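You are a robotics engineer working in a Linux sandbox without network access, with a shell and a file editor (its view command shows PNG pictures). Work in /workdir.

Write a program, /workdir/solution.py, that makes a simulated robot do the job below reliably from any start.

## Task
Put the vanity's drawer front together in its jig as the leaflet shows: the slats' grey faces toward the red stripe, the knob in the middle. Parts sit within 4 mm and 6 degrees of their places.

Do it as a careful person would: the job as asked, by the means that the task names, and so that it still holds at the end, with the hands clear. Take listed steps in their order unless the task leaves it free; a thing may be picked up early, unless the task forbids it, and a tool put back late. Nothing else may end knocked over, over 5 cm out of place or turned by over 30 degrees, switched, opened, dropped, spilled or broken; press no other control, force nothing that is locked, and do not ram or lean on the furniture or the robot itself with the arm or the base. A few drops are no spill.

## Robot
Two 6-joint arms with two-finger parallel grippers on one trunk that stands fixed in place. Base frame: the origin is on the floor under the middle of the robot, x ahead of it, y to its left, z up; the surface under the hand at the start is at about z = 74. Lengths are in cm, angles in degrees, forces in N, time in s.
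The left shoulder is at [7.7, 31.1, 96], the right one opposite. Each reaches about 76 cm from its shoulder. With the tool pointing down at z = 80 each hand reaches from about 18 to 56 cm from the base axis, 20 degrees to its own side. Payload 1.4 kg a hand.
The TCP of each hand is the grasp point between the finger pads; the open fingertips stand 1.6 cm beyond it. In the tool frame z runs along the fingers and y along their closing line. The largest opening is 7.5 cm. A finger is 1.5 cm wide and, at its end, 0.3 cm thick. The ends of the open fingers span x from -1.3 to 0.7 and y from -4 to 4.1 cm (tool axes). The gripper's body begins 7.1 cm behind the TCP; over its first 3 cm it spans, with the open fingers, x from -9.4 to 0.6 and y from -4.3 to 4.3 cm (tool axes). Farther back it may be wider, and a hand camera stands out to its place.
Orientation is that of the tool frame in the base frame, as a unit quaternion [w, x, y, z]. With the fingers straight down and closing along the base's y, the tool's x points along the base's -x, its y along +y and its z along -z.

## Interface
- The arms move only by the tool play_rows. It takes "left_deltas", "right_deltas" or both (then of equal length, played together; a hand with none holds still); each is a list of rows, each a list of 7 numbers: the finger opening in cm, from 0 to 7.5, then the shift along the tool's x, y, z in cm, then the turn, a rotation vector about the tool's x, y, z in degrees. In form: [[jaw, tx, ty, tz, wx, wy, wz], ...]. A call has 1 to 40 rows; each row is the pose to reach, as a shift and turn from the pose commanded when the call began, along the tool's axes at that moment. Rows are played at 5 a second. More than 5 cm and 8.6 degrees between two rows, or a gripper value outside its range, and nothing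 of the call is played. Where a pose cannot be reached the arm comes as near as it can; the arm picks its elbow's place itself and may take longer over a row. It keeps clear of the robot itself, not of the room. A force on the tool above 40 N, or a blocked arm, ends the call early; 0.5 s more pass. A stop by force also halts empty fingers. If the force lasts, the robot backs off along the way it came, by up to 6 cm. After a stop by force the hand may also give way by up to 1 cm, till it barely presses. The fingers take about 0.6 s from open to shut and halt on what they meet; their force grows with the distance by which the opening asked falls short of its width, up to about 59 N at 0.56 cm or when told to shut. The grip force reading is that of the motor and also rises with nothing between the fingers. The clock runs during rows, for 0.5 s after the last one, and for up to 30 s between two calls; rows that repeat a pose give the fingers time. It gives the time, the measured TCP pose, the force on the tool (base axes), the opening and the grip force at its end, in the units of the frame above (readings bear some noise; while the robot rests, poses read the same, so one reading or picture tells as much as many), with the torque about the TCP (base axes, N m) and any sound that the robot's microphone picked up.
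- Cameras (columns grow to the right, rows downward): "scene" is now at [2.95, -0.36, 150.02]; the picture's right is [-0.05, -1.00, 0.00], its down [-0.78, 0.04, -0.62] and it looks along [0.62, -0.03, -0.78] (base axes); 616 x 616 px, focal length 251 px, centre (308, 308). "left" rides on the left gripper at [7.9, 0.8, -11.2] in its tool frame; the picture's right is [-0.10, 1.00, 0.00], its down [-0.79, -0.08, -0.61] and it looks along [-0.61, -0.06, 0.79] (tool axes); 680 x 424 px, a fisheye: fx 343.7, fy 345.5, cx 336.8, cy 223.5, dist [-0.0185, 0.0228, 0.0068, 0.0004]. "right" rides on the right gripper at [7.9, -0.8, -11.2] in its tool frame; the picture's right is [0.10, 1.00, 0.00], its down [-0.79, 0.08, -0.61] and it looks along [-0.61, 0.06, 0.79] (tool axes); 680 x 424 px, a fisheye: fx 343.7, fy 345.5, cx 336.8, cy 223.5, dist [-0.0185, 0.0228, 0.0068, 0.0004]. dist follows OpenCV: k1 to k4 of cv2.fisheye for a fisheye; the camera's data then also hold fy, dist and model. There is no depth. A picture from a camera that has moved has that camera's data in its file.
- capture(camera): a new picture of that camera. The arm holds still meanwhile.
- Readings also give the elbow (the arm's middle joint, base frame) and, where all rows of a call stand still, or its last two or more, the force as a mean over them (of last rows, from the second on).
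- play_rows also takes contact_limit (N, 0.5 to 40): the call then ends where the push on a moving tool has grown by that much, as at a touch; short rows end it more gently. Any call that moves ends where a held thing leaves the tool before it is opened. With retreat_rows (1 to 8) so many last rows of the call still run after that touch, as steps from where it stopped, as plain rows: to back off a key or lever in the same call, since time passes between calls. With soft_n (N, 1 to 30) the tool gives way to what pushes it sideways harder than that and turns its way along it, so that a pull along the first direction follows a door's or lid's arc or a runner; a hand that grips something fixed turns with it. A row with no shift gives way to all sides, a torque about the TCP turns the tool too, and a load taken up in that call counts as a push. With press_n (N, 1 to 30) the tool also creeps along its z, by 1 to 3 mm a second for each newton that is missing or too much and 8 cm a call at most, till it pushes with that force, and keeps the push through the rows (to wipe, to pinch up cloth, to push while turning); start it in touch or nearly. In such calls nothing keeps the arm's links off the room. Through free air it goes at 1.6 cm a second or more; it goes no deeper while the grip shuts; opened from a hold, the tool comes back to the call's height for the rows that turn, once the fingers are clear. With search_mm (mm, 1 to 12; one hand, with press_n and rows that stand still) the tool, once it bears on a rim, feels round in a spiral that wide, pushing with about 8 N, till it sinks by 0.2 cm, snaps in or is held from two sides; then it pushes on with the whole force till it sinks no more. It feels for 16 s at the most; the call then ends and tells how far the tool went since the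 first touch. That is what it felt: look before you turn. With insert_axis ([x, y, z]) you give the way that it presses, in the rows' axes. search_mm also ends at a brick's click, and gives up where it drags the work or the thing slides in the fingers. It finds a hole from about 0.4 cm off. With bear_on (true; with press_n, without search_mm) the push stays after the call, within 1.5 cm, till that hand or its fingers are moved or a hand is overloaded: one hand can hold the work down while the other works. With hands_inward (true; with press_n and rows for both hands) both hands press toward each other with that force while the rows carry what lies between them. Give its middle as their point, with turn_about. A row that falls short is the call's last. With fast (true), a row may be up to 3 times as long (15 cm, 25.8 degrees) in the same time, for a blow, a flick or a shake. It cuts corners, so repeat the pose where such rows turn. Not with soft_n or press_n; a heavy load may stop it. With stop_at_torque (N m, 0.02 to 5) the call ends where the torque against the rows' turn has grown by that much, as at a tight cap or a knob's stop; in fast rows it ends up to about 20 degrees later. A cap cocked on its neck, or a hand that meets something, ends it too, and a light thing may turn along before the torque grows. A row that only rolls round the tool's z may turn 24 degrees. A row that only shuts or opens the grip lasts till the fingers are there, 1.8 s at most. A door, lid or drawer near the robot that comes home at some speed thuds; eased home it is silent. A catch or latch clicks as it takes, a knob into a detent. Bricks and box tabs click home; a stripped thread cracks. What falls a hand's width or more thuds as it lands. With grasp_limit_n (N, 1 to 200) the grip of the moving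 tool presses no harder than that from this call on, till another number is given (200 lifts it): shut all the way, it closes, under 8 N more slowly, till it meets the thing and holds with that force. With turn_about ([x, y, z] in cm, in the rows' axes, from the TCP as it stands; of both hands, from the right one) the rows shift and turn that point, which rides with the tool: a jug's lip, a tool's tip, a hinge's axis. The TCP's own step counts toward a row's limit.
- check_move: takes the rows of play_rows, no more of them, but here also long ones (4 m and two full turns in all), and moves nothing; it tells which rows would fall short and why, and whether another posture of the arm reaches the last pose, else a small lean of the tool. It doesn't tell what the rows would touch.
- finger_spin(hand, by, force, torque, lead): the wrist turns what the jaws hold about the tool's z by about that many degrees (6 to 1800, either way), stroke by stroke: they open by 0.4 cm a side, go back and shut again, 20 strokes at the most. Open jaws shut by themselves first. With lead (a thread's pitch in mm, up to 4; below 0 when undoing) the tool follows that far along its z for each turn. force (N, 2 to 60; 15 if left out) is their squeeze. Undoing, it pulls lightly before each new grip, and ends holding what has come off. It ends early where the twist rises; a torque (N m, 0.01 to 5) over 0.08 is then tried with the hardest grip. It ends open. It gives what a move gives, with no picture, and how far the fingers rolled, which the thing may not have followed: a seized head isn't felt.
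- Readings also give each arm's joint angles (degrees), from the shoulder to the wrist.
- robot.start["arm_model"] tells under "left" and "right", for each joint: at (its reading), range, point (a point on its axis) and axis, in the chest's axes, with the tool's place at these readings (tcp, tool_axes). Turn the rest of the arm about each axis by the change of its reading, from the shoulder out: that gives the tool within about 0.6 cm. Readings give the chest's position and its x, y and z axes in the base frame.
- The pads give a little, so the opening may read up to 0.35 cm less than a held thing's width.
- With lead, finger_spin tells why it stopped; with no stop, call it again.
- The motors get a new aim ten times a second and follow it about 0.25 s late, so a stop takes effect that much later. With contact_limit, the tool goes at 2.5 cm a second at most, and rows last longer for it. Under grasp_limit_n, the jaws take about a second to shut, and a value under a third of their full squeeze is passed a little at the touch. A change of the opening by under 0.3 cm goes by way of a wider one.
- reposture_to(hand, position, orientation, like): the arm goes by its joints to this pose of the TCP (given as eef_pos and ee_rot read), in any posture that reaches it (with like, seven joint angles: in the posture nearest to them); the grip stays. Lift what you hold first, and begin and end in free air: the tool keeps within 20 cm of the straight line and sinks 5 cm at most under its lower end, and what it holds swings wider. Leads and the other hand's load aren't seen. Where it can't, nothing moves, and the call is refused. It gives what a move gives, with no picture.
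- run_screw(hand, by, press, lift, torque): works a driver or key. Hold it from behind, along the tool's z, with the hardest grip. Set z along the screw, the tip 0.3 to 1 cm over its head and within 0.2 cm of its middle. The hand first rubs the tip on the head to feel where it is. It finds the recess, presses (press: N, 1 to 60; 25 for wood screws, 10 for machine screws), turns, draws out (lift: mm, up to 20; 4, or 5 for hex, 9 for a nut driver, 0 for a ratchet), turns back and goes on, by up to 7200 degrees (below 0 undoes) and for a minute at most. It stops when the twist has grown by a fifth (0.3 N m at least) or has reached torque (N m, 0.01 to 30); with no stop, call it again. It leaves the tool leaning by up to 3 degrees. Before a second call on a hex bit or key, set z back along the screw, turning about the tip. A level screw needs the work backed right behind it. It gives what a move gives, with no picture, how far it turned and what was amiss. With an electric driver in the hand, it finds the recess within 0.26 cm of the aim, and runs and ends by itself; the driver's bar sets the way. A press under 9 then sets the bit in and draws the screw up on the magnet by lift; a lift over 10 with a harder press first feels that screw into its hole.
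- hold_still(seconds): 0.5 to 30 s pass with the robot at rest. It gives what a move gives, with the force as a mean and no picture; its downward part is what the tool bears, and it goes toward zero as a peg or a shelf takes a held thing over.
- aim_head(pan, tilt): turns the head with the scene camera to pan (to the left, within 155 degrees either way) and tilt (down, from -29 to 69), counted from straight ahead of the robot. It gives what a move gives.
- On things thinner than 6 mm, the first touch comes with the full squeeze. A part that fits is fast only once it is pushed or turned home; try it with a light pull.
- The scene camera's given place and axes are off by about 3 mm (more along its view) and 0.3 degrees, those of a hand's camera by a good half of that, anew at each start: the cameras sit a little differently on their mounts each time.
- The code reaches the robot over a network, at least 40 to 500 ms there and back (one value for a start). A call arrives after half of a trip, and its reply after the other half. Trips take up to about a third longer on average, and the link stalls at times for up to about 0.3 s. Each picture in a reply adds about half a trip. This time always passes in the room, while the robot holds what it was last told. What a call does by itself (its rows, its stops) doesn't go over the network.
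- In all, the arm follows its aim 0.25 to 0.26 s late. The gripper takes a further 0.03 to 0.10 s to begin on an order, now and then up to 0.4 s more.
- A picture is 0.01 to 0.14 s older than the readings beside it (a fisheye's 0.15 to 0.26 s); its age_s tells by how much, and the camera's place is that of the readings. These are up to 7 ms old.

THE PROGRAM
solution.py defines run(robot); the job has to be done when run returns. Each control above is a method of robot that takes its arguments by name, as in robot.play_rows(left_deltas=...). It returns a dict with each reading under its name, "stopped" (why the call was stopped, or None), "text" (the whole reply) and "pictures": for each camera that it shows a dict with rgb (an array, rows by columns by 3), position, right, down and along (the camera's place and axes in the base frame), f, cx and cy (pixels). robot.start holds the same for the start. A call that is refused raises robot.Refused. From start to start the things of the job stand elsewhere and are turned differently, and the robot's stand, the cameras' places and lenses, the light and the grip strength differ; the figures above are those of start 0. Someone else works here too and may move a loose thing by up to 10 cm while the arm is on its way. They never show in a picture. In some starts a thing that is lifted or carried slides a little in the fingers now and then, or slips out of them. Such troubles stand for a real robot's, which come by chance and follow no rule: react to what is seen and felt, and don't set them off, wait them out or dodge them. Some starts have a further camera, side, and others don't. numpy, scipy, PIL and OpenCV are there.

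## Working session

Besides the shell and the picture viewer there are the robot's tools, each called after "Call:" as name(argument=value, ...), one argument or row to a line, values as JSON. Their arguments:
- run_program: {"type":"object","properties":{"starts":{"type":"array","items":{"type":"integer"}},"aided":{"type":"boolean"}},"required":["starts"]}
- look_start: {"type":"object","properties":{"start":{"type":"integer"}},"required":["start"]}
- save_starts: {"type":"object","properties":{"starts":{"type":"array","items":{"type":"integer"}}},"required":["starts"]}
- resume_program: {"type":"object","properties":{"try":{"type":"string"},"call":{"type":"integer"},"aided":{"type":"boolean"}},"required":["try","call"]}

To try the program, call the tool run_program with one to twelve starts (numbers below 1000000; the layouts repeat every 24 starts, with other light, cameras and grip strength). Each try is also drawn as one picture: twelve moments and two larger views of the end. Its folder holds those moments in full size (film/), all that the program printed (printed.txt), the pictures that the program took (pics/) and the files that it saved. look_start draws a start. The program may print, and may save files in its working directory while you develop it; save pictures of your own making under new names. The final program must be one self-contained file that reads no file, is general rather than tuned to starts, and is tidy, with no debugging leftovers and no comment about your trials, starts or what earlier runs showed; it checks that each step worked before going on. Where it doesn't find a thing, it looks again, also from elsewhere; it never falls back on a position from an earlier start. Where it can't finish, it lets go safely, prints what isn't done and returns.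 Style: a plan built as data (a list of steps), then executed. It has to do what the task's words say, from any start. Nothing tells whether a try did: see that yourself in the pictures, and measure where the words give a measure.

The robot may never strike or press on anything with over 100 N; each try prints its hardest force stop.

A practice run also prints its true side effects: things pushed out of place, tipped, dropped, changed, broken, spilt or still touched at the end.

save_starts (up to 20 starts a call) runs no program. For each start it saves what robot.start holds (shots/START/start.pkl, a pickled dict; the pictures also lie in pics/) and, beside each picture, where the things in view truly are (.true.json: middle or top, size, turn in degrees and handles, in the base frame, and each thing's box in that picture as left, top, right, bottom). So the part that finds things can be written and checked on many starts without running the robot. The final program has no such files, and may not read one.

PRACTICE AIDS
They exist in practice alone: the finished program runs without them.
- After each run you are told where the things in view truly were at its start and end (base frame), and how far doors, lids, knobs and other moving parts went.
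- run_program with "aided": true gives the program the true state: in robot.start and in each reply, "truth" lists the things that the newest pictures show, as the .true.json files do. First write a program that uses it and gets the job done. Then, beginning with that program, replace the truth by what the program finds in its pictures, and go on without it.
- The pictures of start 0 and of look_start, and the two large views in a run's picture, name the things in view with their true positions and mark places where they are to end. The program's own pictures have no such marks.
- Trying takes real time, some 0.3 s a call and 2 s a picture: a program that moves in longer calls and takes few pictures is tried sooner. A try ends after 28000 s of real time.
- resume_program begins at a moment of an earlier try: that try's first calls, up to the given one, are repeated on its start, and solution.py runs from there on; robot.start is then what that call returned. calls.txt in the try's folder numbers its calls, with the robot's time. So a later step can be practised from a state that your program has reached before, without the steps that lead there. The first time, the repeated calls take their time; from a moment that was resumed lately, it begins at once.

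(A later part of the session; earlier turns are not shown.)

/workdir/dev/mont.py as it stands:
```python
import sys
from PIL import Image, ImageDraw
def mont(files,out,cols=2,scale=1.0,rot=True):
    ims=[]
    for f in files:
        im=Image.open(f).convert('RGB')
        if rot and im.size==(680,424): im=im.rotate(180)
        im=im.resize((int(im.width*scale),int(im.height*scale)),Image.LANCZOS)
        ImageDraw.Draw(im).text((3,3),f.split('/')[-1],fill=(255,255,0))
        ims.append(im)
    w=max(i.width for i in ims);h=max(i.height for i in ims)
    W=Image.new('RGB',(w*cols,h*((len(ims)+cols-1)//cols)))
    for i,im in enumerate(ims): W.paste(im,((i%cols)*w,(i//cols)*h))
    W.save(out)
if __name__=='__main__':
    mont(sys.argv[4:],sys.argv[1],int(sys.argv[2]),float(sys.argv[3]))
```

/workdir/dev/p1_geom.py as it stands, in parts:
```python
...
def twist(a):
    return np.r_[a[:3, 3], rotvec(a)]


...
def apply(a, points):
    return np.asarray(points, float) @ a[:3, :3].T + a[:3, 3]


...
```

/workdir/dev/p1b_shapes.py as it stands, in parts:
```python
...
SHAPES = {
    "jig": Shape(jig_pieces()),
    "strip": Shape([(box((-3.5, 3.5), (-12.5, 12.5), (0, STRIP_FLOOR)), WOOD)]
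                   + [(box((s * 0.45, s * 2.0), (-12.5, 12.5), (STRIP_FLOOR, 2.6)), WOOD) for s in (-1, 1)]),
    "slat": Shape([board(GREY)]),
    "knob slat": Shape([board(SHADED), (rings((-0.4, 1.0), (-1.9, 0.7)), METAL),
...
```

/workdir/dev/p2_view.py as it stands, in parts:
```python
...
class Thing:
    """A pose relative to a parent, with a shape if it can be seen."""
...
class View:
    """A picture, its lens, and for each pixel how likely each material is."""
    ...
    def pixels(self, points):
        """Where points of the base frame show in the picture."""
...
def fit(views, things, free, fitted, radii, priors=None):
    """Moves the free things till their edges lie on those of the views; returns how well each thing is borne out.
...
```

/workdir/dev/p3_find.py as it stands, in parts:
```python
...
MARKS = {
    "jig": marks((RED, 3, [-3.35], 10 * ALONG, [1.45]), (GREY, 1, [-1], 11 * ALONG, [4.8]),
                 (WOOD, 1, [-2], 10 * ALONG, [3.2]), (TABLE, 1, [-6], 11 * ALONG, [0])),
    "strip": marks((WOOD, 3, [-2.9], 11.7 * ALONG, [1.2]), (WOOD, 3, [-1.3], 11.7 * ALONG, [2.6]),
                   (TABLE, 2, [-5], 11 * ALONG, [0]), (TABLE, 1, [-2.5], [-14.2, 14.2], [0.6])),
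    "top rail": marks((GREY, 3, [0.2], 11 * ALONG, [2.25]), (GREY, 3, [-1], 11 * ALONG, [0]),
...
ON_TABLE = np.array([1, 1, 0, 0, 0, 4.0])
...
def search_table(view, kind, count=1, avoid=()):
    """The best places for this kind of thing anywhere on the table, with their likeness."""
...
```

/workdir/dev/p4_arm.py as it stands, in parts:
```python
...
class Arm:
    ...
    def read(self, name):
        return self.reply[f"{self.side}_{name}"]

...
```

Call:
run_program(
  starts=[154,155,156,157,158,159,160,161,162,163],
  aided=false,
)

```text
start 154: the program ran to its end; ended at 618 s after 224 calls; force stops 0; side effects: none; picture: runs/028_start154/film.png
truly, at the start (base frame, cm): drawer stile middle [51.6, 14.9, 80.1], turned -97.0 degrees; plain slat middle [52.4, 21.4, 80.1], turned -97.0 degrees; plain slat middle [54.0, 34.0, 80.1], turned -97.0 degrees; knob slat middle [51.6, 28.0, 80.0], turned -97.0 degrees; plain slat middle [62.2, -15.8, 80.1], turned -114.0 degrees; plain slat middle [56.5, -28.6, 80.1], turned -114.0 degrees; drawer stile middle [59.4, -22.2, 80.1], turned -114.0 degrees; grooved rail middle [44.1, -28.4, 76.2], turned -79.0 degrees; slotted strip middle [52.8, 24.3, 75.3], turned -97.0 degrees; slotted strip middle [58.6, -24.1, 75.3], turned -114.0 degrees
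truly, at the end (base frame, cm): drawer stile middle [48.0, 5.0, 83.0], turned -90.0 degrees; plain slat middle [48.0, 1.5, 82.9], turned -90.0 degrees; plain slat middle [48.0, -1.7, 82.9], turned -90.0 degrees; knob slat middle [46.6, -5.0, 82.9], turned -90.0 degrees; plain slat middle [48.0, -11.5, 82.9], turned -90.0 degrees; plain slat middle [48.0, -8.3, 82.9], turned -90.0 degrees; drawer stile middle [48.0, -15.0, 83.0], turned -90.0 degrees; grooved rail middle [48.0, -5.0, 88.2], turned -90.0 degrees; slotted strip middle [52.7, 24.3, 75.3], turned -97.0 degrees; slotted strip middle [58.6, -24.1, 75.3], turned -114.0 degrees

start 155: the program ran to its end; ended at 552 s after 220 calls; force stops 0; side effects: none; picture: runs/028_start155/film.png
truly, at the start (base frame, cm): drawer stile middle [58.4, 3.6, 80.1], turned -68.0 degrees; plain slat middle [56.0, 9.6, 80.1], turned -68.0 degrees; plain slat middle [51.3, 21.4, 80.1], turned -68.0 degrees; knob slat middle [52.1, 15.0, 80.0], turned -68.0 degrees; plain slat middle [54.5, -26.1, 80.1], turned -78.0 degrees; plain slat middle [57.5, -39.8, 80.1], turned -78.0 degrees; drawer stile middle [56.0, -33.0, 80.1], turned -78.0 degrees; grooved rail middle [35.9, -31.1, 76.2], turned -113.0 degrees; slotted strip middle [56.4, -34.9, 75.3], turned -78.0 degrees
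truly, at the end (base frame, cm): drawer stile middle [48.0, 5.0, 83.0], turned -90.0 degrees; plain slat middle [48.0, 1.5, 82.9], turned -90.0 degrees; plain slat middle [48.0, -1.7, 82.9], turned -90.0 degrees; knob slat middle [46.6, -5.0, 82.9], turned -90.0 degrees; plain slat middle [48.0, -11.5, 82.9], turned -90.0 degrees; plain slat middle [48.0, -8.3, 82.9], turned -90.0 degrees; drawer stile middle [48.0, -15.0, 83.0], turned -90.0 degrees; grooved rail middle [48.0, -5.0, 88.2], turned -90.0 degrees; slotted strip middle [56.4, -34.9, 75.3], turned -78.0 degrees

start 156: the program ran to its end; ended at 35 s after 8 calls; force stops 0; side effects: none; picture: runs/028_start156/film.png
truly, at the start (base frame, cm): drawer stile middle [51.9, 16.5, 80.1], turned -119.0 degrees; plain slat middle [55.0, 22.2, 80.1], turned -119.0 degrees; plain slat middle [61.1, 33.3, 80.1], turned -119.0 degrees; knob slat middle [56.8, 28.6, 80.0], turned -119.0 degrees; plain slat middle [55.2, -28.4, 80.1], turned -78.0 degrees; plain slat middle [58.1, -42.1, 80.1], turned -78.0 degrees; drawer stile middle [56.6, -35.3, 80.1], turned -78.0 degrees; grooved rail middle [36.0, -33.1, 76.2], turned -107.0 degrees; slotted strip middle [57.0, -37.2, 75.3], turned -78.0 degrees; slotted strip middle [56.5, 24.8, 75.3], turned -119.0 degrees
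truly, at the end (base frame, cm): drawer stile middle [51.9, 16.5, 80.1], turned -119.0 degrees; plain slat middle [55.0, 22.2, 80.1], turned -119.0 degrees; plain slat middle [61.1, 33.3, 80.1], turned -119.0 degrees; knob slat middle [56.8, 28.6, 80.0], turned -119.0 degrees; plain slat middle [55.2, -28.4, 80.1], turned -78.0 degrees; plain slat middle [58.1, -42.1, 80.1], turned -78.0 degrees; drawer stile middle [56.6, -35.3, 80.1], turned -78.0 degrees; grooved rail middle [36.0, -33.1, 76.2], turned -107.0 degrees; slotted strip middle [57.0, -37.2, 75.3], turned -78.0 degrees; slotted strip middle [56.5, 24.8, 75.3], turned -119.0 degrees
Stopped: the jig, the two strips and the top rail were not all found. Not done: stile, stile, slat, slat, slat, slat, knob slat, top rail

start 157: the program ran to its end; ended at 533 s after 218 calls; force stops 0; side effects: none; picture: runs/028_start157/film.png
truly, at the start (base frame, cm): drawer stile middle [49.9, 21.0, 80.1], turned -109.0 degrees; plain slat middle [52.0, 27.1, 80.1], turned -109.0 degrees; plain slat middle [56.2, 39.1, 80.1], turned -109.0 degrees; knob slat middle [52.7, 33.8, 80.0], turned -109.0 degrees; plain slat middle [63.0, -21.2, 80.1], turned -109.0 degrees; plain slat middle [58.3, -34.4, 80.1], turned -109.0 degrees; drawer stile middle [60.6, -27.8, 80.1], turned -109.0 degrees; grooved rail middle [40.8, -39.3, 76.2], turned -123.0 degrees; slotted strip middle [53.0, 29.9, 75.3], turned -109.0 degrees; slotted strip middle [60.0, -29.7, 75.3], turned -109.0 degrees
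truly, at the end (base frame, cm): drawer stile middle [48.0, 5.0, 83.0], turned -90.0 degrees; plain slat middle [48.0, 1.5, 82.9], turned -90.0 degrees; plain slat middle [48.0, -1.7, 82.9], turned -90.0 degrees; knob slat middle [46.6, -5.0, 82.9], turned -90.0 degrees; plain slat middle [48.0, -11.5, 82.9], turned -90.0 degrees; plain slat middle [48.0, -8.3, 82.9], turned -90.0 degrees; drawer stile middle [48.0, -15.0, 83.0], turned -90.0 degrees; grooved rail middle [48.0, -5.0, 88.2], turned -90.0 degrees; slotted strip middle [52.9, 30.0, 75.3], turned -109.0 degrees; slotted strip middle [60.0, -29.7, 75.3], turned -109.0 degrees

start 158: the program ran to its end; ended at 641 s after 233 calls; force stops 0; side effects: none; picture: runs/028_start158/film.png
truly, at the start (base frame, cm): drawer stile middle [50.2, 19.1, 80.1], turned -93.0 degrees; plain slat middle [50.6, 25.6, 80.1], turned -93.0 degrees; plain slat middle [51.3, 38.3, 80.1], turned -93.0 degrees; knob slat middle [49.3, 32.2, 80.0], turned -93.0 degrees; plain slat middle [62.6, -30.1, 80.1], turned -124.0 degrees; plain slat middle [54.8, -41.7, 80.1], turned -124.0 degrees; drawer stile middle [58.7, -35.9, 80.1], turned -124.0 degrees; grooved rail middle [35.4, -24.8, 76.2], turned -80.0 degrees; slotted strip middle [50.7, 28.6, 75.3], turned -93.0 degrees; slotted strip middle [57.5, -37.5, 75.3], turned -124.0 degrees
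truly, at the end (base frame, cm): drawer stile middle [48.0, 5.0, 83.0], turned -90.0 degrees; plain slat middle [48.0, 1.5, 82.9], turned -90.0 degrees; plain slat middle [48.0, -1.7, 82.9], turned -90.0 degrees; knob slat middle [46.6, -4.9, 82.9], turned -90.0 degrees; plain slat middle [48.0, -11.5, 82.9], turned -90.0 degrees; plain slat middle [48.0, -8.3, 82.9], turned -90.0 degrees; drawer stile middle [48.0, -15.0, 83.0], turned -90.0 degrees; grooved rail middle [48.0, -5.0, 88.2], turned -90.0 degrees; slotted strip middle [50.7, 28.6, 75.3], turned -93.0 degrees; slotted strip middle [57.5, -37.5, 75.3], turned -124.0 degrees

start 159: the program ran to its end; ended at 531 s after 216 calls; force stops 0; side effects: none; picture: runs/028_start159/film.png
truly, at the start (base frame, cm): drawer stile middle [40.6, 10.6, 80.1], turned -116.0 degrees; plain slat middle [43.5, 16.4, 80.1], turned -116.0 degrees; plain slat middle [49.1, 27.8, 80.1], turned -116.0 degrees; knob slat middle [44.9, 22.9, 80.0], turned -116.0 degrees; plain slat middle [60.2, -26.1, 80.1], turned -107.0 degrees; plain slat middle [56.0, -39.4, 80.1], turned -107.0 degrees; drawer stile middle [58.1, -32.7, 80.1], turned -107.0 degrees; grooved rail middle [41.5, -30.8, 76.2], turned -91.0 degrees; slotted strip middle [44.8, 19.1, 75.3], turned -116.0 degrees; slotted strip middle [57.5, -34.7, 75.3], turned -107.0 degrees; leaflet middle [72.7, 6.3, 87.3], turned -83.0 degrees
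truly, at the end (base frame, cm): drawer stile middle [48.0, 5.0, 83.0], turned -90.0 degrees; plain slat middle [48.0, 1.5, 82.9], turned -90.0 degrees; plain slat middle [48.0, -1.7, 82.9], turned -90.0 degrees; knob slat middle [46.6, -5.0, 82.9], turned -90.0 degrees; plain slat middle [48.0, -11.5, 82.9], turned -90.0 degrees; plain slat middle [48.0, -8.3, 82.9], turned -90.0 degrees; drawer stile middle [48.0, -15.0, 83.0], turned -90.0 degrees; grooved rail middle [48.0, -5.0, 88.2], turned -90.0 degrees; slotted strip middle [44.8, 19.1, 75.3], turned -116.0 degrees; slotted strip middle [57.5, -34.7, 75.3], turned -107.0 degrees

start 160: the program ran to its end; ended at 556 s after 223 calls; force stops 0; side effects: none; picture: runs/028_start160/film.png
truly, at the start (base frame, cm): drawer stile middle [53.0, 20.7, 80.1], turned -70.0 degrees; plain slat middle [50.8, 26.9, 80.1], turned -70.0 degrees; plain slat middle [46.6, 38.8, 80.1], turned -70.0 degrees; knob slat middle [47.1, 32.5, 80.0], turned -70.0 degrees; plain slat middle [57.5, -17.0, 80.1], turned -73.0 degrees; plain slat middle [61.6, -30.4, 80.1], turned -73.0 degrees; drawer stile middle [59.5, -23.7, 80.1], turned -73.0 degrees; grooved rail middle [35.3, -34.2, 76.2], turned -123.0 degrees; slotted strip middle [49.8, 29.7, 75.3], turned -70.0 degrees
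truly, at the end (base frame, cm): drawer stile middle [48.0, 5.1, 83.0], turned -90.0 degrees; plain slat middle [48.0, 1.5, 82.9], turned -90.0 degrees; plain slat middle [48.0, -1.7, 82.9], turned -90.0 degrees; knob slat middle [46.6, -5.0, 82.9], turned -90.0 degrees; plain slat middle [48.0, -11.4, 82.9], turned -90.0 degrees; plain slat middle [48.0, -8.2, 82.9], turned -90.0 degrees; drawer stile middle [48.0, -14.9, 83.0], turned -90.0 degrees; grooved rail middle [48.0, -4.9, 88.2], turned -90.0 degrees; slotted strip middle [49.7, 29.7, 75.3], turned -70.0 degrees; slotted strip middle [60.1, -25.6, 75.3], turned -73.0 degrees

start 161: the program ran to its end; ended at 532 s after 214 calls; force stops 0; side effects: none; picture: runs/028_start161/film.png
truly, at the start (base frame, cm): drawer stile middle [40.4, 14.6, 80.1], turned -101.0 degrees; plain slat middle [41.7, 20.9, 80.1], turned -101.0 degrees; plain slat middle [44.2, 33.4, 80.1], turned -101.0 degrees; knob slat middle [41.4, 27.6, 80.0], turned -101.0 degrees; plain slat middle [56.8, -22.3, 80.1], turned -102.0 degrees; plain slat middle [53.8, -36.0, 80.1], turned -102.0 degrees; drawer stile middle [55.3, -29.1, 80.1], turned -102.0 degrees; grooved rail middle [34.3, -34.2, 76.2], turned -113.0 degrees; slotted strip middle [42.3, 23.9, 75.3], turned -101.0 degrees; slotted strip middle [54.9, -31.1, 75.3], turned -102.0 degrees
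truly, at the end (base frame, cm): drawer stile middle [48.0, 5.0, 83.0], turned -90.0 degrees; plain slat middle [48.0, 1.5, 82.9], turned -90.0 degrees; plain slat middle [48.0, -1.7, 82.9], turned -90.0 degrees; knob slat middle [46.6, -5.0, 82.9], turned -90.0 degrees; plain slat middle [48.0, -11.5, 82.9], turned -90.0 degrees; plain slat middle [48.0, -8.3, 82.9], turned -90.0 degrees; drawer stile middle [48.0, -15.0, 83.0], turned -90.0 degrees; grooved rail middle [48.0, -5.0, 88.2], turned -90.0 degrees; slotted strip middle [42.3, 23.9, 75.3], turned -101.0 degrees; slotted strip middle [54.9, -31.1, 75.3], turned -102.0 degrees

start 162: the program ran to its end; ended at 540 s after 219 calls; force stops 0; side effects: none; picture: runs/028_start162/film.png
truly, at the start (base frame, cm): drawer stile middle [61.1, 15.8, 80.1], turned -68.0 degrees; plain slat middle [58.6, 21.8, 80.1], turned -68.0 degrees; plain slat middle [53.9, 33.6, 80.1], turned -68.0 degrees; knob slat middle [54.8, 27.3, 80.0], turned -68.0 degrees; plain slat middle [52.1, -28.1, 80.1], turned -87.0 degrees; plain slat middle [52.7, -42.1, 80.1], turned -87.0 degrees; drawer stile middle [52.4, -35.1, 80.1], turned -87.0 degrees; grooved rail middle [41.5, -36.7, 76.2], turned -73.0 degrees; slotted strip middle [52.5, -37.1, 75.3], turned -87.0 degrees; slotted strip middle [57.5, 24.6, 75.3], turned -68.0 degrees
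truly, at the end (base frame, cm): drawer stile middle [48.0, 5.0, 83.0], turned -90.0 degrees; plain slat middle [48.0, 1.5, 82.9], turned -90.0 degrees; plain slat middle [48.0, -1.7, 82.9], turned -90.0 degrees; knob slat middle [46.6, -4.9, 82.9], turned -90.0 degrees; plain slat middle [48.0, -11.4, 82.9], turned -90.0 degrees; plain slat middle [48.0, -8.2, 82.9], turned -90.0 degrees; drawer stile middle [48.0, -15.0, 83.0], turned -90.0 degrees; grooved rail middle [48.0, -5.0, 88.2], turned 90.0 degrees; slotted strip middle [52.4, -37.1, 75.3], turned -87.0 degrees; slotted strip middle [57.5, 24.6, 75.3], turned -68.0 degrees

start 163: the program ran to its end; ended at 595 s after 215 calls; force stops 0; side effects: none; picture: runs/028_start163/film.png
truly, at the start (base frame, cm): drawer stile middle [50.6, 16.3, 80.1], turned -67.0 degrees; plain slat middle [48.0, 22.3, 80.1], turned -67.0 degrees; plain slat middle [43.1, 34.0, 80.1], turned -67.0 degrees; knob slat middle [44.0, 27.7, 80.0], turned -67.0 degrees; plain slat middle [60.6, -21.6, 80.1], turned -102.0 degrees; plain slat middle [57.8, -35.3, 80.1], turned -102.0 degrees; drawer stile middle [59.2, -28.4, 80.1], turned -102.0 degrees; grooved rail middle [40.1, -30.1, 76.2], turned -79.0 degrees; slotted strip middle [46.9, 25.1, 75.3], turned -67.0 degrees
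truly, at the end (base frame, cm): drawer stile middle [48.0, 5.0, 83.0], turned -90.0 degrees; plain slat middle [48.0, 1.5, 82.9], turned -90.0 degrees; plain slat middle [48.0, -1.7, 82.9], turned -90.0 degrees; knob slat middle [46.6, -5.0, 82.9], turned -90.0 degrees; plain slat middle [48.0, -11.5, 82.9], turned -90.0 degrees; plain slat middle [48.0, -8.3, 82.9], turned -90.0 degrees; drawer stile middle [48.0, -15.0, 83.0], turned -90.0 degrees; grooved rail middle [48.0, -4.9, 88.2], turned -90.0 degrees; slotted strip middle [46.8, 25.1, 75.3], turned -67.0 degrees; slotted strip middle [58.8, -30.4, 75.3], turned -102.0 degrees
```

```bash
cd /workdir; cp solution.py dev/final_a.py; ls runs/028_start156/pics; python3 dev/mont.py v/a.png 2 1.3 runs/028_start156/pics/*scene.png; cat dev/load.py; cat dev/t_find.py | head -50
```

```text
000_left.json
000_left.png
000_right.json
000_right.png
000_scene.json
000_scene.png
002_scene.json
002_scene.png
005_scene.json
005_scene.png
008_scene.json
008_scene.png
011_scene.json
011_scene.png
import glob,pickle,json,time,sys
for f in sorted(glob.glob('/workdir/dev/p[0-9]*.py')): exec(compile(open(f).read(),f,'exec'))
exec(open('/workdir/dev/dbg.py').read().replace("'knob'","'knob slat'").replace("'rail'","'top rail'"))
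exec(open('dev/load.py').read())
out={}
for i in range(24):
    s=pickle.load(open(f'shots/{i}/start.pkl','rb'));t0=time.time()
    v=View(s['pictures']['scene'])
    tr=[from_truth(t) for t in json.load(open(f'shots/{i}/pics/000_scene.true.json'))['things']]
    j=search_table(v,'jig',2)
    st=search_table(v,'strip',3,[j[0][0]])
    r=search_table(v,'top rail',2,[j[0][0]])
    th=[Thing(SHAPES[k],p,name=k) for k,p in [('jig',j[0][0]),('strip',st[0][0]),('strip',st[1][0]),('top rail',r[0][0])]]
    sup={}
    for t in th: sup[t]=fit([v],th,{t:ON_TABLE},[t],radii=(5,3))[t]
    line=f"{i} {time.time()-t0:.1f}s jig {twist(th[0].local)[[0,1,5]]} sc {[round(float(x[1]),2) for x in j+st+r]} sup {np.array(list(sup.values()))} "
    for t in th[1:]:
        c=[twist(inv(P)@t.local)[[0,1,5]] for k,P in tr if k==t.name]
        if c: line+=str(min(c,key=lambda e:np.abs(e[:2]).sum()).round(1))
    print(line)
    out[i]=dict(jig=th[0].local,truth=tr,model=s['arm_model'])
pickle.dump(out,open('dev/layouts.pkl','wb'))
```

View /workdir/v/a.png

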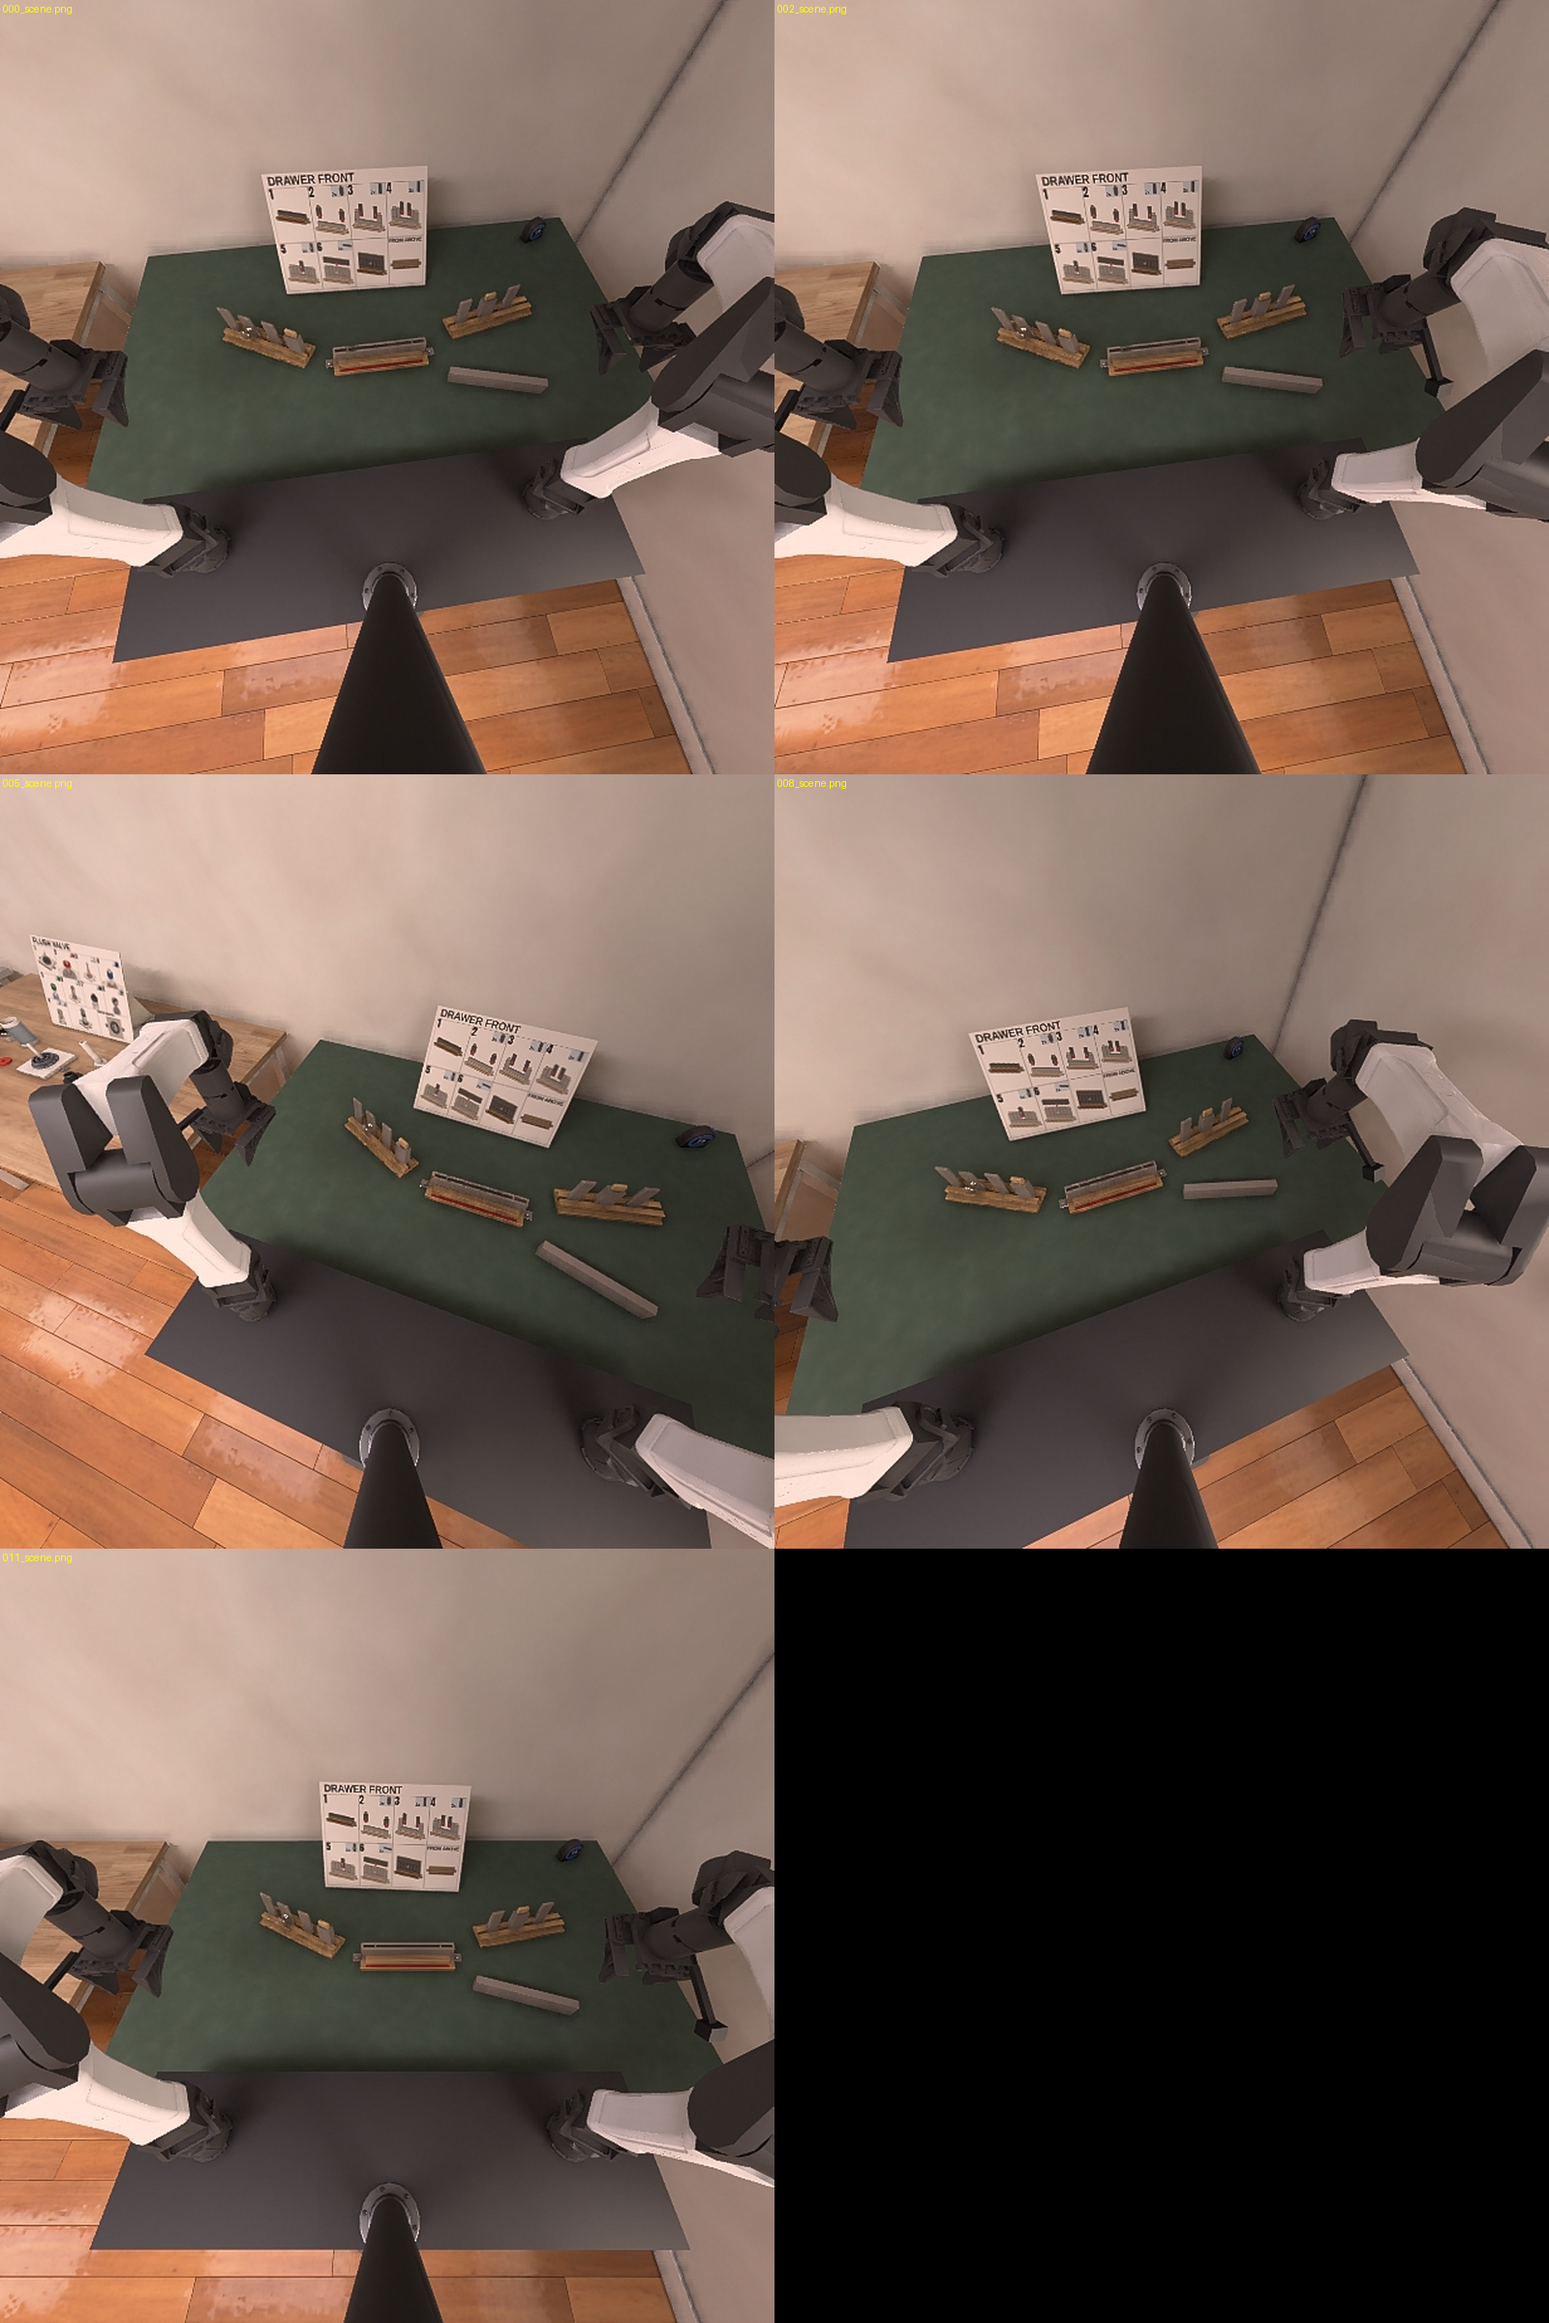

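```bash
cd /workdir; cat dev/dbg.py | head -40; cat > /tmp/t.py <<'E'
exec(open('dev/load.py').read())
from PIL import Image
def pic(f):
    d=json.load(open(f[:-4]+'.json')); d['rgb']=np.array(Image.open(f).convert('RGB')); return d
for f in sorted(glob.glob('runs/028_start156/pics/00[02]_*.png'))+sorted(glob.glob('runs/028_start157/pics/000_*.png')):
    p=pic(f); v=View(p)
    logs = np.log(cv2.GaussianBlur(v.rgb, (0, 0), 0.7) + 4); tint = logs[..., [0, 2]] - logs[..., [1]]
    green = (tint[..., 0] < -0.09) & (tint[..., 1] < -0.02) & (logs[..., 1] > 3.4)
    print(f,green.sum(),np.median(tint[green],0),v.table_level)
    if 'scene' in f:
        j=search_table(v,'jig',1); st=search_table(v,'strip',2,[j[0][0]]); r=search_table(v,'top rail',1,[j[0][0]])
        for k,(p,s) in zip(('jig','strip','strip','top rail'),j+st+r):
            t=Thing(SHAPES[k],p,name=k); sup=fit([v],[t],{t:ON_TABLE},[t],(5,3))[t]
            pts,paints,_=MARKS[k]; px=v.pixels(apply(t.world,pts)).round().astype(int)
            print('   ',k,twist(t.world)[[0,1,5]].round(1),round(s,2),round(sup,2),{int(q):np.median(tint[px[paints==q,1],px[paints==q,0]],0).round(2).tolist() for q in set(paints)})
E
python3 /tmp/t.py
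```

```text
def overlay(view,things,scale=2,crop=None,fitted=None,gain=1.4,flip=True):
    im=cv2.resize(np.clip(view.rgb*gain,0,255).astype(np.uint8),None,fx=scale,fy=scale,interpolation=cv2.INTER_CUBIC)
    e=Edges(view,things,fitted or things,3)
    ok=((np.abs(e.shift)<1.6)&(e.strength>.1)).any(1)
    for m,n,o in zip(e.middle,e.normal,ok):
        t=np.array([-n[1],n[0]])*(2.0 if view.dist is not None else 1)
        a=((m-t+.5)*scale-.5)*16;b=((m+t+.5)*scale-.5)*16
        cv2.line(im,tuple(a.astype(int)),tuple(b.astype(int)),(0,255,255) if o else (255,0,255),1,cv2.LINE_AA,4)
    if crop: im=im[crop[1]*scale:crop[3]*scale,crop[0]*scale:crop[2]*scale]
    if flip and view.dist is not None: im=im[::-1,::-1]
    return np.ascontiguousarray(im)
def tile(ims,out,cols=2):
    h=max(i.shape[0] for i in ims);w=max(i.shape[1] for i in ims)
    W=np.zeros((h*((len(ims)+cols-1)//cols),w*cols,3),np.uint8)
    for k,i in enumerate(ims): W[k//cols*h:k//cols*h+i.shape[0],k%cols*w:k%cols*w+i.shape[1]]=i
    cv2.imwrite(out,W[...,::-1])
def from_truth(t):
    c=np.array(t['centre'],float);h=t['yaw']+90
    kind={'drawer stile':'stile','plain slat':'slat','knob slat':'knob','grooved rail':'rail','slotted strip':'strip'}.get(t['name'])
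    P=pose(c,(0,0,h))
    if kind=='knob': P=P@pose((1.4,0,0.1),(0,-t['tilt'],0))
    if kind=='strip': P=P@pose((0,0,-1.3))
    if kind=='rail': P[2,3]=76.25
    return kind,P
np.set_printoptions(precision=2,suppress=True,linewidth=200)
runs/028_start156/pics/000_left.png 133646 [-0.16 -0.15] 4.273095
runs/028_start156/pics/000_right.png 137676 [-0.17 -0.17] 4.140149
runs/028_start156/pics/000_scene.png 68 [-0.09 -0.19] 4.1
    jig [48.1 -5.5  0. ] 0.74 0.96 {0: [-0.05000000074505806, -0.1899999976158142], 1: [0.33000001311302185, -0.3700000047683716], 2: [0.8700000047683716, -0.4699999988079071], 3: [0.20000000298023224, -0.14000000059604645]}
    strip [ 56.5  24.3 -28.7] 0.76 0.81 {0: [-0.05000000074505806, -0.1899999976158142], 1: [0.3199999928474426, -0.36000001430511475]}
    strip [ 57.2 -37.8  11.9] 0.73 0.83 {0: [-0.05000000074505806, -0.18000000715255737], 1: [0.3199999928474426, -0.36000001430511475]}
    top rail [ 47.3  57.1 -78.8] 0.59 0.35 {0: [-0.07000000029802322, -0.18000000715255737], 3: [-0.05999999865889549, -0.17000000178813934]}
runs/028_start156/pics/002_scene.png 76 [-0.09 -0.19] 4.1
    jig [48.1 -5.5  0. ] 0.76 0.96 {0: [-0.05000000074505806, -0.1899999976158142], 1: [0.3199999928474426, -0.3799999952316284], 2: [0.8799999952316284, -0.46000000834465027], 3: [0.20000000298023224, -0.15000000596046448]}
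    strip [ 56.5  24.3 -28.6] 0.76 0.82 {0: [-0.05000000074505806, -0.1899999976158142], 1: [0.3199999928474426, -0.3700000047683716]}
    strip [ 57.1 -37.8  11.8] 0.72 0.85 {0: [-0.05000000074505806, -0.18000000715255737], 1: [0.3199999928474426, -0.3499999940395355]}
    top rail [ 36.  -33.5 -16.6] 0.57 0.96 {0: [-0.05000000074505806, -0.18000000715255737], 3: [0.17000000178813934, -0.09000000357627869]}
runs/028_start157/pics/000_left.png 122960 [-0.17 -0.15] 4.5175905
runs/028_start157/pics/000_right.png 145886 [-0.24 -0.1 ] 4.2788343
runs/028_start157/pics/000_scene.png 87877 [-0.16 -0.15] 4.393481
    jig [48.  -4.5  0.2] 0.99 0.97 {0: [-0.15000000596046448, -0.15000000596046448], 1: [0.2199999988079071, -0.3400000035762787], 2: [0.800000011920929, -0.3700000047683716], 3: [0.09000000357627869, -0.10000000149011612]}
    strip [ 60.1 -29.2 -19.5] 0.98 0.74 {0: [-0.1599999964237213, -0.15000000596046448], 1: [0.23999999463558197, -0.36000001430511475]}
    strip [ 52.9  30.6 -18.9] 0.96 0.71 {0: [-0.1599999964237213, -0.15000000596046448], 1: [0.2199999988079071, -0.3499999940395355]}
    top rail [ 40.8 -39.  -33.2] 0.99 0.97 {0: [-0.1599999964237213, -0.15000000596046448], 3: [0.05999999865889549, -0.07000000029802322]}
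```

Call:
save_starts(
  starts=[1000,1001,1002,1003,1004,1005,1006,1007,1008,1009,1010,1011,1012,1013,1014,1015,1016,1017,1018,1019],
)

```text
shots/1000: start.pkl, pics/000_scene.true.json, pics/000_right.true.json, pics/000_left.true.json
shots/1001: start.pkl, pics/000_scene.true.json, pics/000_right.true.json, pics/000_left.true.json
shots/1002: start.pkl, pics/000_scene.true.json, pics/000_right.true.json, pics/000_left.true.json
shots/1003: start.pkl, pics/000_scene.true.json, pics/000_right.true.json, pics/000_left.true.json
shots/1004: start.pkl, pics/000_scene.true.json, pics/000_right.true.json, pics/000_left.true.json, pics/000_side.true.json
shots/1005: start.pkl, pics/000_scene.true.json, pics/000_right.true.json, pics/000_left.true.json, pics/000_side.true.json
shots/1006: start.pkl, pics/000_scene.true.json, pics/000_right.true.json, pics/000_left.true.json
shots/1007: start.pkl, pics/000_scene.true.json, pics/000_right.true.json, pics/000_left.true.json
shots/1008: start.pkl, pics/000_scene.true.json, pics/000_right.true.json, pics/000_left.true.json
shots/1009: start.pkl, pics/000_scene.true.json, pics/000_right.true.json, pics/000_left.true.json
shots/1010: start.pkl, pics/000_scene.true.json, pics/000_right.true.json, pics/000_left.true.json
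shots/1011: start.pkl, pics/000_scene.true.json, pics/000_right.true.json, pics/000_left.true.json
shots/1012: start.pkl, pics/000_scene.true.json, pics/000_right.true.json, pics/000_left.true.json
shots/1013: start.pkl, pics/000_scene.true.json, pics/000_right.true.json, pics/000_left.true.json
shots/1014: start.pkl, pics/000_scene.true.json, pics/000_right.true.json, pics/000_left.true.json
shots/1015: start.pkl, pics/000_scene.true.json, pics/000_right.true.json, pics/000_left.true.json
shots/1016: start.pkl, pics/000_scene.true.json, pics/000_right.true.json, pics/000_left.true.json
shots/1017: start.pkl, pics/000_scene.true.json, pics/000_right.true.json, pics/000_left.true.json
shots/1018: start.pkl, pics/000_scene.true.json, pics/000_right.true.json, pics/000_left.true.json
shots/1019: start.pkl, pics/000_scene.true.json, pics/000_right.true.json, pics/000_left.true.json, pics/000_side.true.json
```

Call:
save_starts(
  starts=[1020,1021,1022,1023,1024,1025,1026,1027,1028,1029,1030,1031,1032,1033,1034,1035,1036,1037,1038,1039],
)

```text
shots/1020: start.pkl, pics/000_scene.true.json, pics/000_right.true.json, pics/000_left.true.json
shots/1021: start.pkl, pics/000_scene.true.json, pics/000_right.true.json, pics/000_left.true.json
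shots/1022: start.pkl, pics/000_scene.true.json, pics/000_right.true.json, pics/000_left.true.json
shots/1023: start.pkl, pics/000_scene.true.json, pics/000_right.true.json, pics/000_left.true.json
shots/1024: start.pkl, pics/000_scene.true.json, pics/000_right.true.json, pics/000_left.true.json
shots/1025: start.pkl, pics/000_scene.true.json, pics/000_right.true.json, pics/000_left.true.json
shots/1026: start.pkl, pics/000_scene.true.json, pics/000_right.true.json, pics/000_left.true.json
shots/1027: start.pkl, pics/000_scene.true.json, pics/000_right.true.json, pics/000_left.true.json
shots/1028: start.pkl, pics/000_scene.true.json, pics/000_right.true.json, pics/000_left.true.json
shots/1029: start.pkl, pics/000_scene.true.json, pics/000_right.true.json, pics/000_left.true.json
shots/1030: start.pkl, pics/000_scene.true.json, pics/000_right.true.json, pics/000_left.true.json
shots/1031: start.pkl, pics/000_scene.true.json, pics/000_right.true.json, pics/000_left.true.json
shots/1032: start.pkl, pics/000_scene.true.json, pics/000_right.true.json, pics/000_left.true.json
shots/1033: start.pkl, pics/000_scene.true.json, pics/000_right.true.json, pics/000_left.true.json, pics/000_side.true.json
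shots/1034: start.pkl, pics/000_scene.true.json, pics/000_right.true.json, pics/000_left.true.json
shots/1035: start.pkl, pics/000_scene.true.json, pics/000_right.true.json, pics/000_left.true.json
shots/1036: start.pkl, pics/000_scene.true.json, pics/000_right.true.json, pics/000_left.true.json
shots/1037: start.pkl, pics/000_scene.true.json, pics/000_right.true.json, pics/000_left.true.json
shots/1038: start.pkl, pics/000_scene.true.json, pics/000_right.true.json, pics/000_left.true.json, pics/000_side.true.json
shots/1039: start.pkl, pics/000_scene.true.json, pics/000_right.true.json, pics/000_left.true.json
```

Call:
save_starts(
  starts=[1040,1041,1042,1043,1044,1045,1046,1047,1048,1049,1050,1051,1052,1053,1054,1055,1056,1057,1058,1059],
)

```text
shots/1040: start.pkl, pics/000_scene.true.json, pics/000_right.true.json, pics/000_left.true.json
shots/1041: start.pkl, pics/000_scene.true.json, pics/000_right.true.json, pics/000_left.true.json
shots/1042: start.pkl, pics/000_scene.true.json, pics/000_right.true.json, pics/000_left.true.json
shots/1043: start.pkl, pics/000_scene.true.json, pics/000_right.true.json, pics/000_left.true.json
shots/1044: start.pkl, pics/000_scene.true.json, pics/000_right.true.json, pics/000_left.true.json
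shots/1045: start.pkl, pics/000_scene.true.json, pics/000_right.true.json, pics/000_left.true.json
shots/1046: start.pkl, pics/000_scene.true.json, pics/000_right.true.json, pics/000_left.true.json
shots/1047: start.pkl, pics/000_scene.true.json, pics/000_right.true.json, pics/000_left.true.json
shots/1048: start.pkl, pics/000_scene.true.json, pics/000_right.true.json, pics/000_left.true.json
shots/1049: start.pkl, pics/000_scene.true.json, pics/000_right.true.json, pics/000_left.true.json
shots/1050: start.pkl, pics/000_scene.true.json, pics/000_right.true.json, pics/000_left.true.json, pics/000_side.true.json
shots/1051: start.pkl, pics/000_scene.true.json, pics/000_right.true.json, pics/000_left.true.json
shots/1052: start.pkl, pics/000_scene.true.json, pics/000_right.true.json, pics/000_left.true.json
shots/1053: start.pkl, pics/000_scene.true.json, pics/000_right.true.json, pics/000_left.true.json
shots/1054: start.pkl, pics/000_scene.true.json, pics/000_right.true.json, pics/000_left.true.json
shots/1055: start.pkl, pics/000_scene.true.json, pics/000_right.true.json, pics/000_left.true.json
shots/1056: start.pkl, pics/000_scene.true.json, pics/000_right.true.json, pics/000_left.true.json
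shots/1057: start.pkl, pics/000_scene.true.json, pics/000_right.true.json, pics/000_left.true.json
shots/1058: start.pkl, pics/000_scene.true.json, pics/000_right.true.json, pics/000_left.true.json
shots/1059: start.pkl, pics/000_scene.true.json, pics/000_right.true.json, pics/000_left.true.json
```

Call:
save_starts(
  starts=[1060,1061,1062,1063,1064,1065,1066,1067,1068,1069,1070,1071,1072,1073,1074,1075,1076,1077,1078,1079],
)

```text
shots/1060: start.pkl, pics/000_scene.true.json, pics/000_right.true.json, pics/000_left.true.json
shots/1061: start.pkl, pics/000_scene.true.json, pics/000_right.true.json, pics/000_left.true.json
shots/1062: start.pkl, pics/000_scene.true.json, pics/000_right.true.json, pics/000_left.true.json
shots/1063: start.pkl, pics/000_scene.true.json, pics/000_right.true.json, pics/000_left.true.json
shots/1064: start.pkl, pics/000_scene.true.json, pics/000_right.true.json, pics/000_left.true.json
shots/1065: start.pkl, pics/000_scene.true.json, pics/000_right.true.json, pics/000_left.true.json
shots/1066: start.pkl, pics/000_scene.true.json, pics/000_right.true.json, pics/000_left.true.json
shots/1067: start.pkl, pics/000_scene.true.json, pics/000_right.true.json, pics/000_left.true.json
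shots/1068: start.pkl, pics/000_scene.true.json, pics/000_right.true.json, pics/000_left.true.json
shots/1069: start.pkl, pics/000_scene.true.json, pics/000_right.true.json, pics/000_left.true.json
shots/1070: start.pkl, pics/000_scene.true.json, pics/000_right.true.json, pics/000_left.true.json
shots/1071: start.pkl, pics/000_scene.true.json, pics/000_right.true.json, pics/000_left.true.json
shots/1072: start.pkl, pics/000_scene.true.json, pics/000_right.true.json, pics/000_left.true.json
shots/1073: start.pkl, pics/000_scene.true.json, pics/000_right.true.json, pics/000_left.true.json
shots/1074: start.pkl, pics/000_scene.true.json, pics/000_right.true.json, pics/000_left.true.json
shots/1075: start.pkl, pics/000_scene.true.json, pics/000_right.true.json, pics/000_left.true.json
shots/1076: start.pkl, pics/000_scene.true.json, pics/000_right.true.json, pics/000_left.true.json
shots/1077: start.pkl, pics/000_scene.true.json, pics/000_right.true.json, pics/000_left.true.json
shots/1078: start.pkl, pics/000_scene.true.json, pics/000_right.true.json, pics/000_left.true.json
shots/1079: start.pkl, pics/000_scene.true.json, pics/000_right.true.json, pics/000_left.true.json
```

Call:
save_starts(
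  starts=[1080,1081,1082,1083,1084,1085,1086,1087,1088,1089,1090,1091,1092,1093,1094,1095,1096,1097,1098,1099],
)

```text
shots/1080: start.pkl, pics/000_scene.true.json, pics/000_right.true.json, pics/000_left.true.json
shots/1081: start.pkl, pics/000_scene.true.json, pics/000_right.true.json, pics/000_left.true.json
shots/1082: start.pkl, pics/000_scene.true.json, pics/000_right.true.json, pics/000_left.true.json
shots/1083: start.pkl, pics/000_scene.true.json, pics/000_right.true.json, pics/000_left.true.json
shots/1084: start.pkl, pics/000_scene.true.json, pics/000_right.true.json, pics/000_left.true.json
shots/1085: start.pkl, pics/000_scene.true.json, pics/000_right.true.json, pics/000_left.true.json
shots/1086: start.pkl, pics/000_scene.true.json, pics/000_right.true.json, pics/000_left.true.json
shots/1087: start.pkl, pics/000_scene.true.json, pics/000_right.true.json, pics/000_left.true.json
shots/1088: start.pkl, pics/000_scene.true.json, pics/000_right.true.json, pics/000_left.true.json
shots/1089: start.pkl, pics/000_scene.true.json, pics/000_right.true.json, pics/000_left.true.json
shots/1090: start.pkl, pics/000_scene.true.json, pics/000_right.true.json, pics/000_left.true.json, pics/000_side.true.json
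shots/1091: start.pkl, pics/000_scene.true.json, pics/000_right.true.json, pics/000_left.true.json
shots/1092: start.pkl, pics/000_scene.true.json, pics/000_right.true.json, pics/000_left.true.json
shots/1093: start.pkl, pics/000_scene.true.json, pics/000_right.true.json, pics/000_left.true.json
shots/1094: start.pkl, pics/000_scene.true.json, pics/000_right.true.json, pics/000_left.true.json
shots/1095: start.pkl, pics/000_scene.true.json, pics/000_right.true.json, pics/000_left.true.json
shots/1096: start.pkl, pics/000_scene.true.json, pics/000_right.true.json, pics/000_left.true.json
shots/1097: start.pkl, pics/000_scene.true.json, pics/000_right.true.json, pics/000_left.true.json
shots/1098: start.pkl, pics/000_scene.true.json, pics/000_right.true.json, pics/000_left.true.json
shots/1099: start.pkl, pics/000_scene.true.json, pics/000_right.true.json, pics/000_left.true.json
```

Call:
save_starts(
  starts=[1100,1101,1102,1103,1104,1105,1106,1107,1108,1109,1110,1111,1112,1113,1114,1115,1116,1117,1118,156],
)

```text
shots/1100: start.pkl, pics/000_scene.true.json, pics/000_right.true.json, pics/000_left.true.json
shots/1101: start.pkl, pics/000_scene.true.json, pics/000_right.true.json, pics/000_left.true.json
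shots/1102: start.pkl, pics/000_scene.true.json, pics/000_right.true.json, pics/000_left.true.json
shots/1103: start.pkl, pics/000_scene.true.json, pics/000_right.true.json, pics/000_left.true.json
shots/1104: start.pkl, pics/000_scene.true.json, pics/000_right.true.json, pics/000_left.true.json
shots/1105: start.pkl, pics/000_scene.true.json, pics/000_right.true.json, pics/000_left.true.json
shots/1106: start.pkl, pics/000_scene.true.json, pics/000_right.true.json, pics/000_left.true.json
shots/1107: start.pkl, pics/000_scene.true.json, pics/000_right.true.json, pics/000_left.true.json
shots/1108: start.pkl, pics/000_scene.true.json, pics/000_right.true.json, pics/000_left.true.json, pics/000_side.true.json
shots/1109: start.pkl, pics/000_scene.true.json, pics/000_right.true.json, pics/000_left.true.json
shots/1110: start.pkl, pics/000_scene.true.json, pics/000_right.true.json, pics/000_left.true.json
shots/1111: start.pkl, pics/000_scene.true.json, pics/000_right.true.json, pics/000_left.true.json
shots/1112: start.pkl, pics/000_scene.true.json, pics/000_right.true.json, pics/000_left.true.json
shots/1113: start.pkl, pics/000_scene.true.json, pics/000_right.true.json, pics/000_left.true.json
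shots/1114: start.pkl, pics/000_scene.true.json, pics/000_right.true.json, pics/000_left.true.json
shots/1115: start.pkl, pics/000_scene.true.json, pics/000_right.true.json, pics/000_left.true.json
shots/1116: start.pkl, pics/000_scene.true.json, pics/000_right.true.json, pics/000_left.true.json, pics/000_side.true.json
shots/1117: start.pkl, pics/000_scene.true.json, pics/000_right.true.json, pics/000_left.true.json
shots/1118: start.pkl, pics/000_scene.true.json, pics/000_right.true.json, pics/000_left.true.json
shots/156: start.pkl, pics/000_scene.true.json, pics/000_right.true.json, pics/000_left.true.json
```

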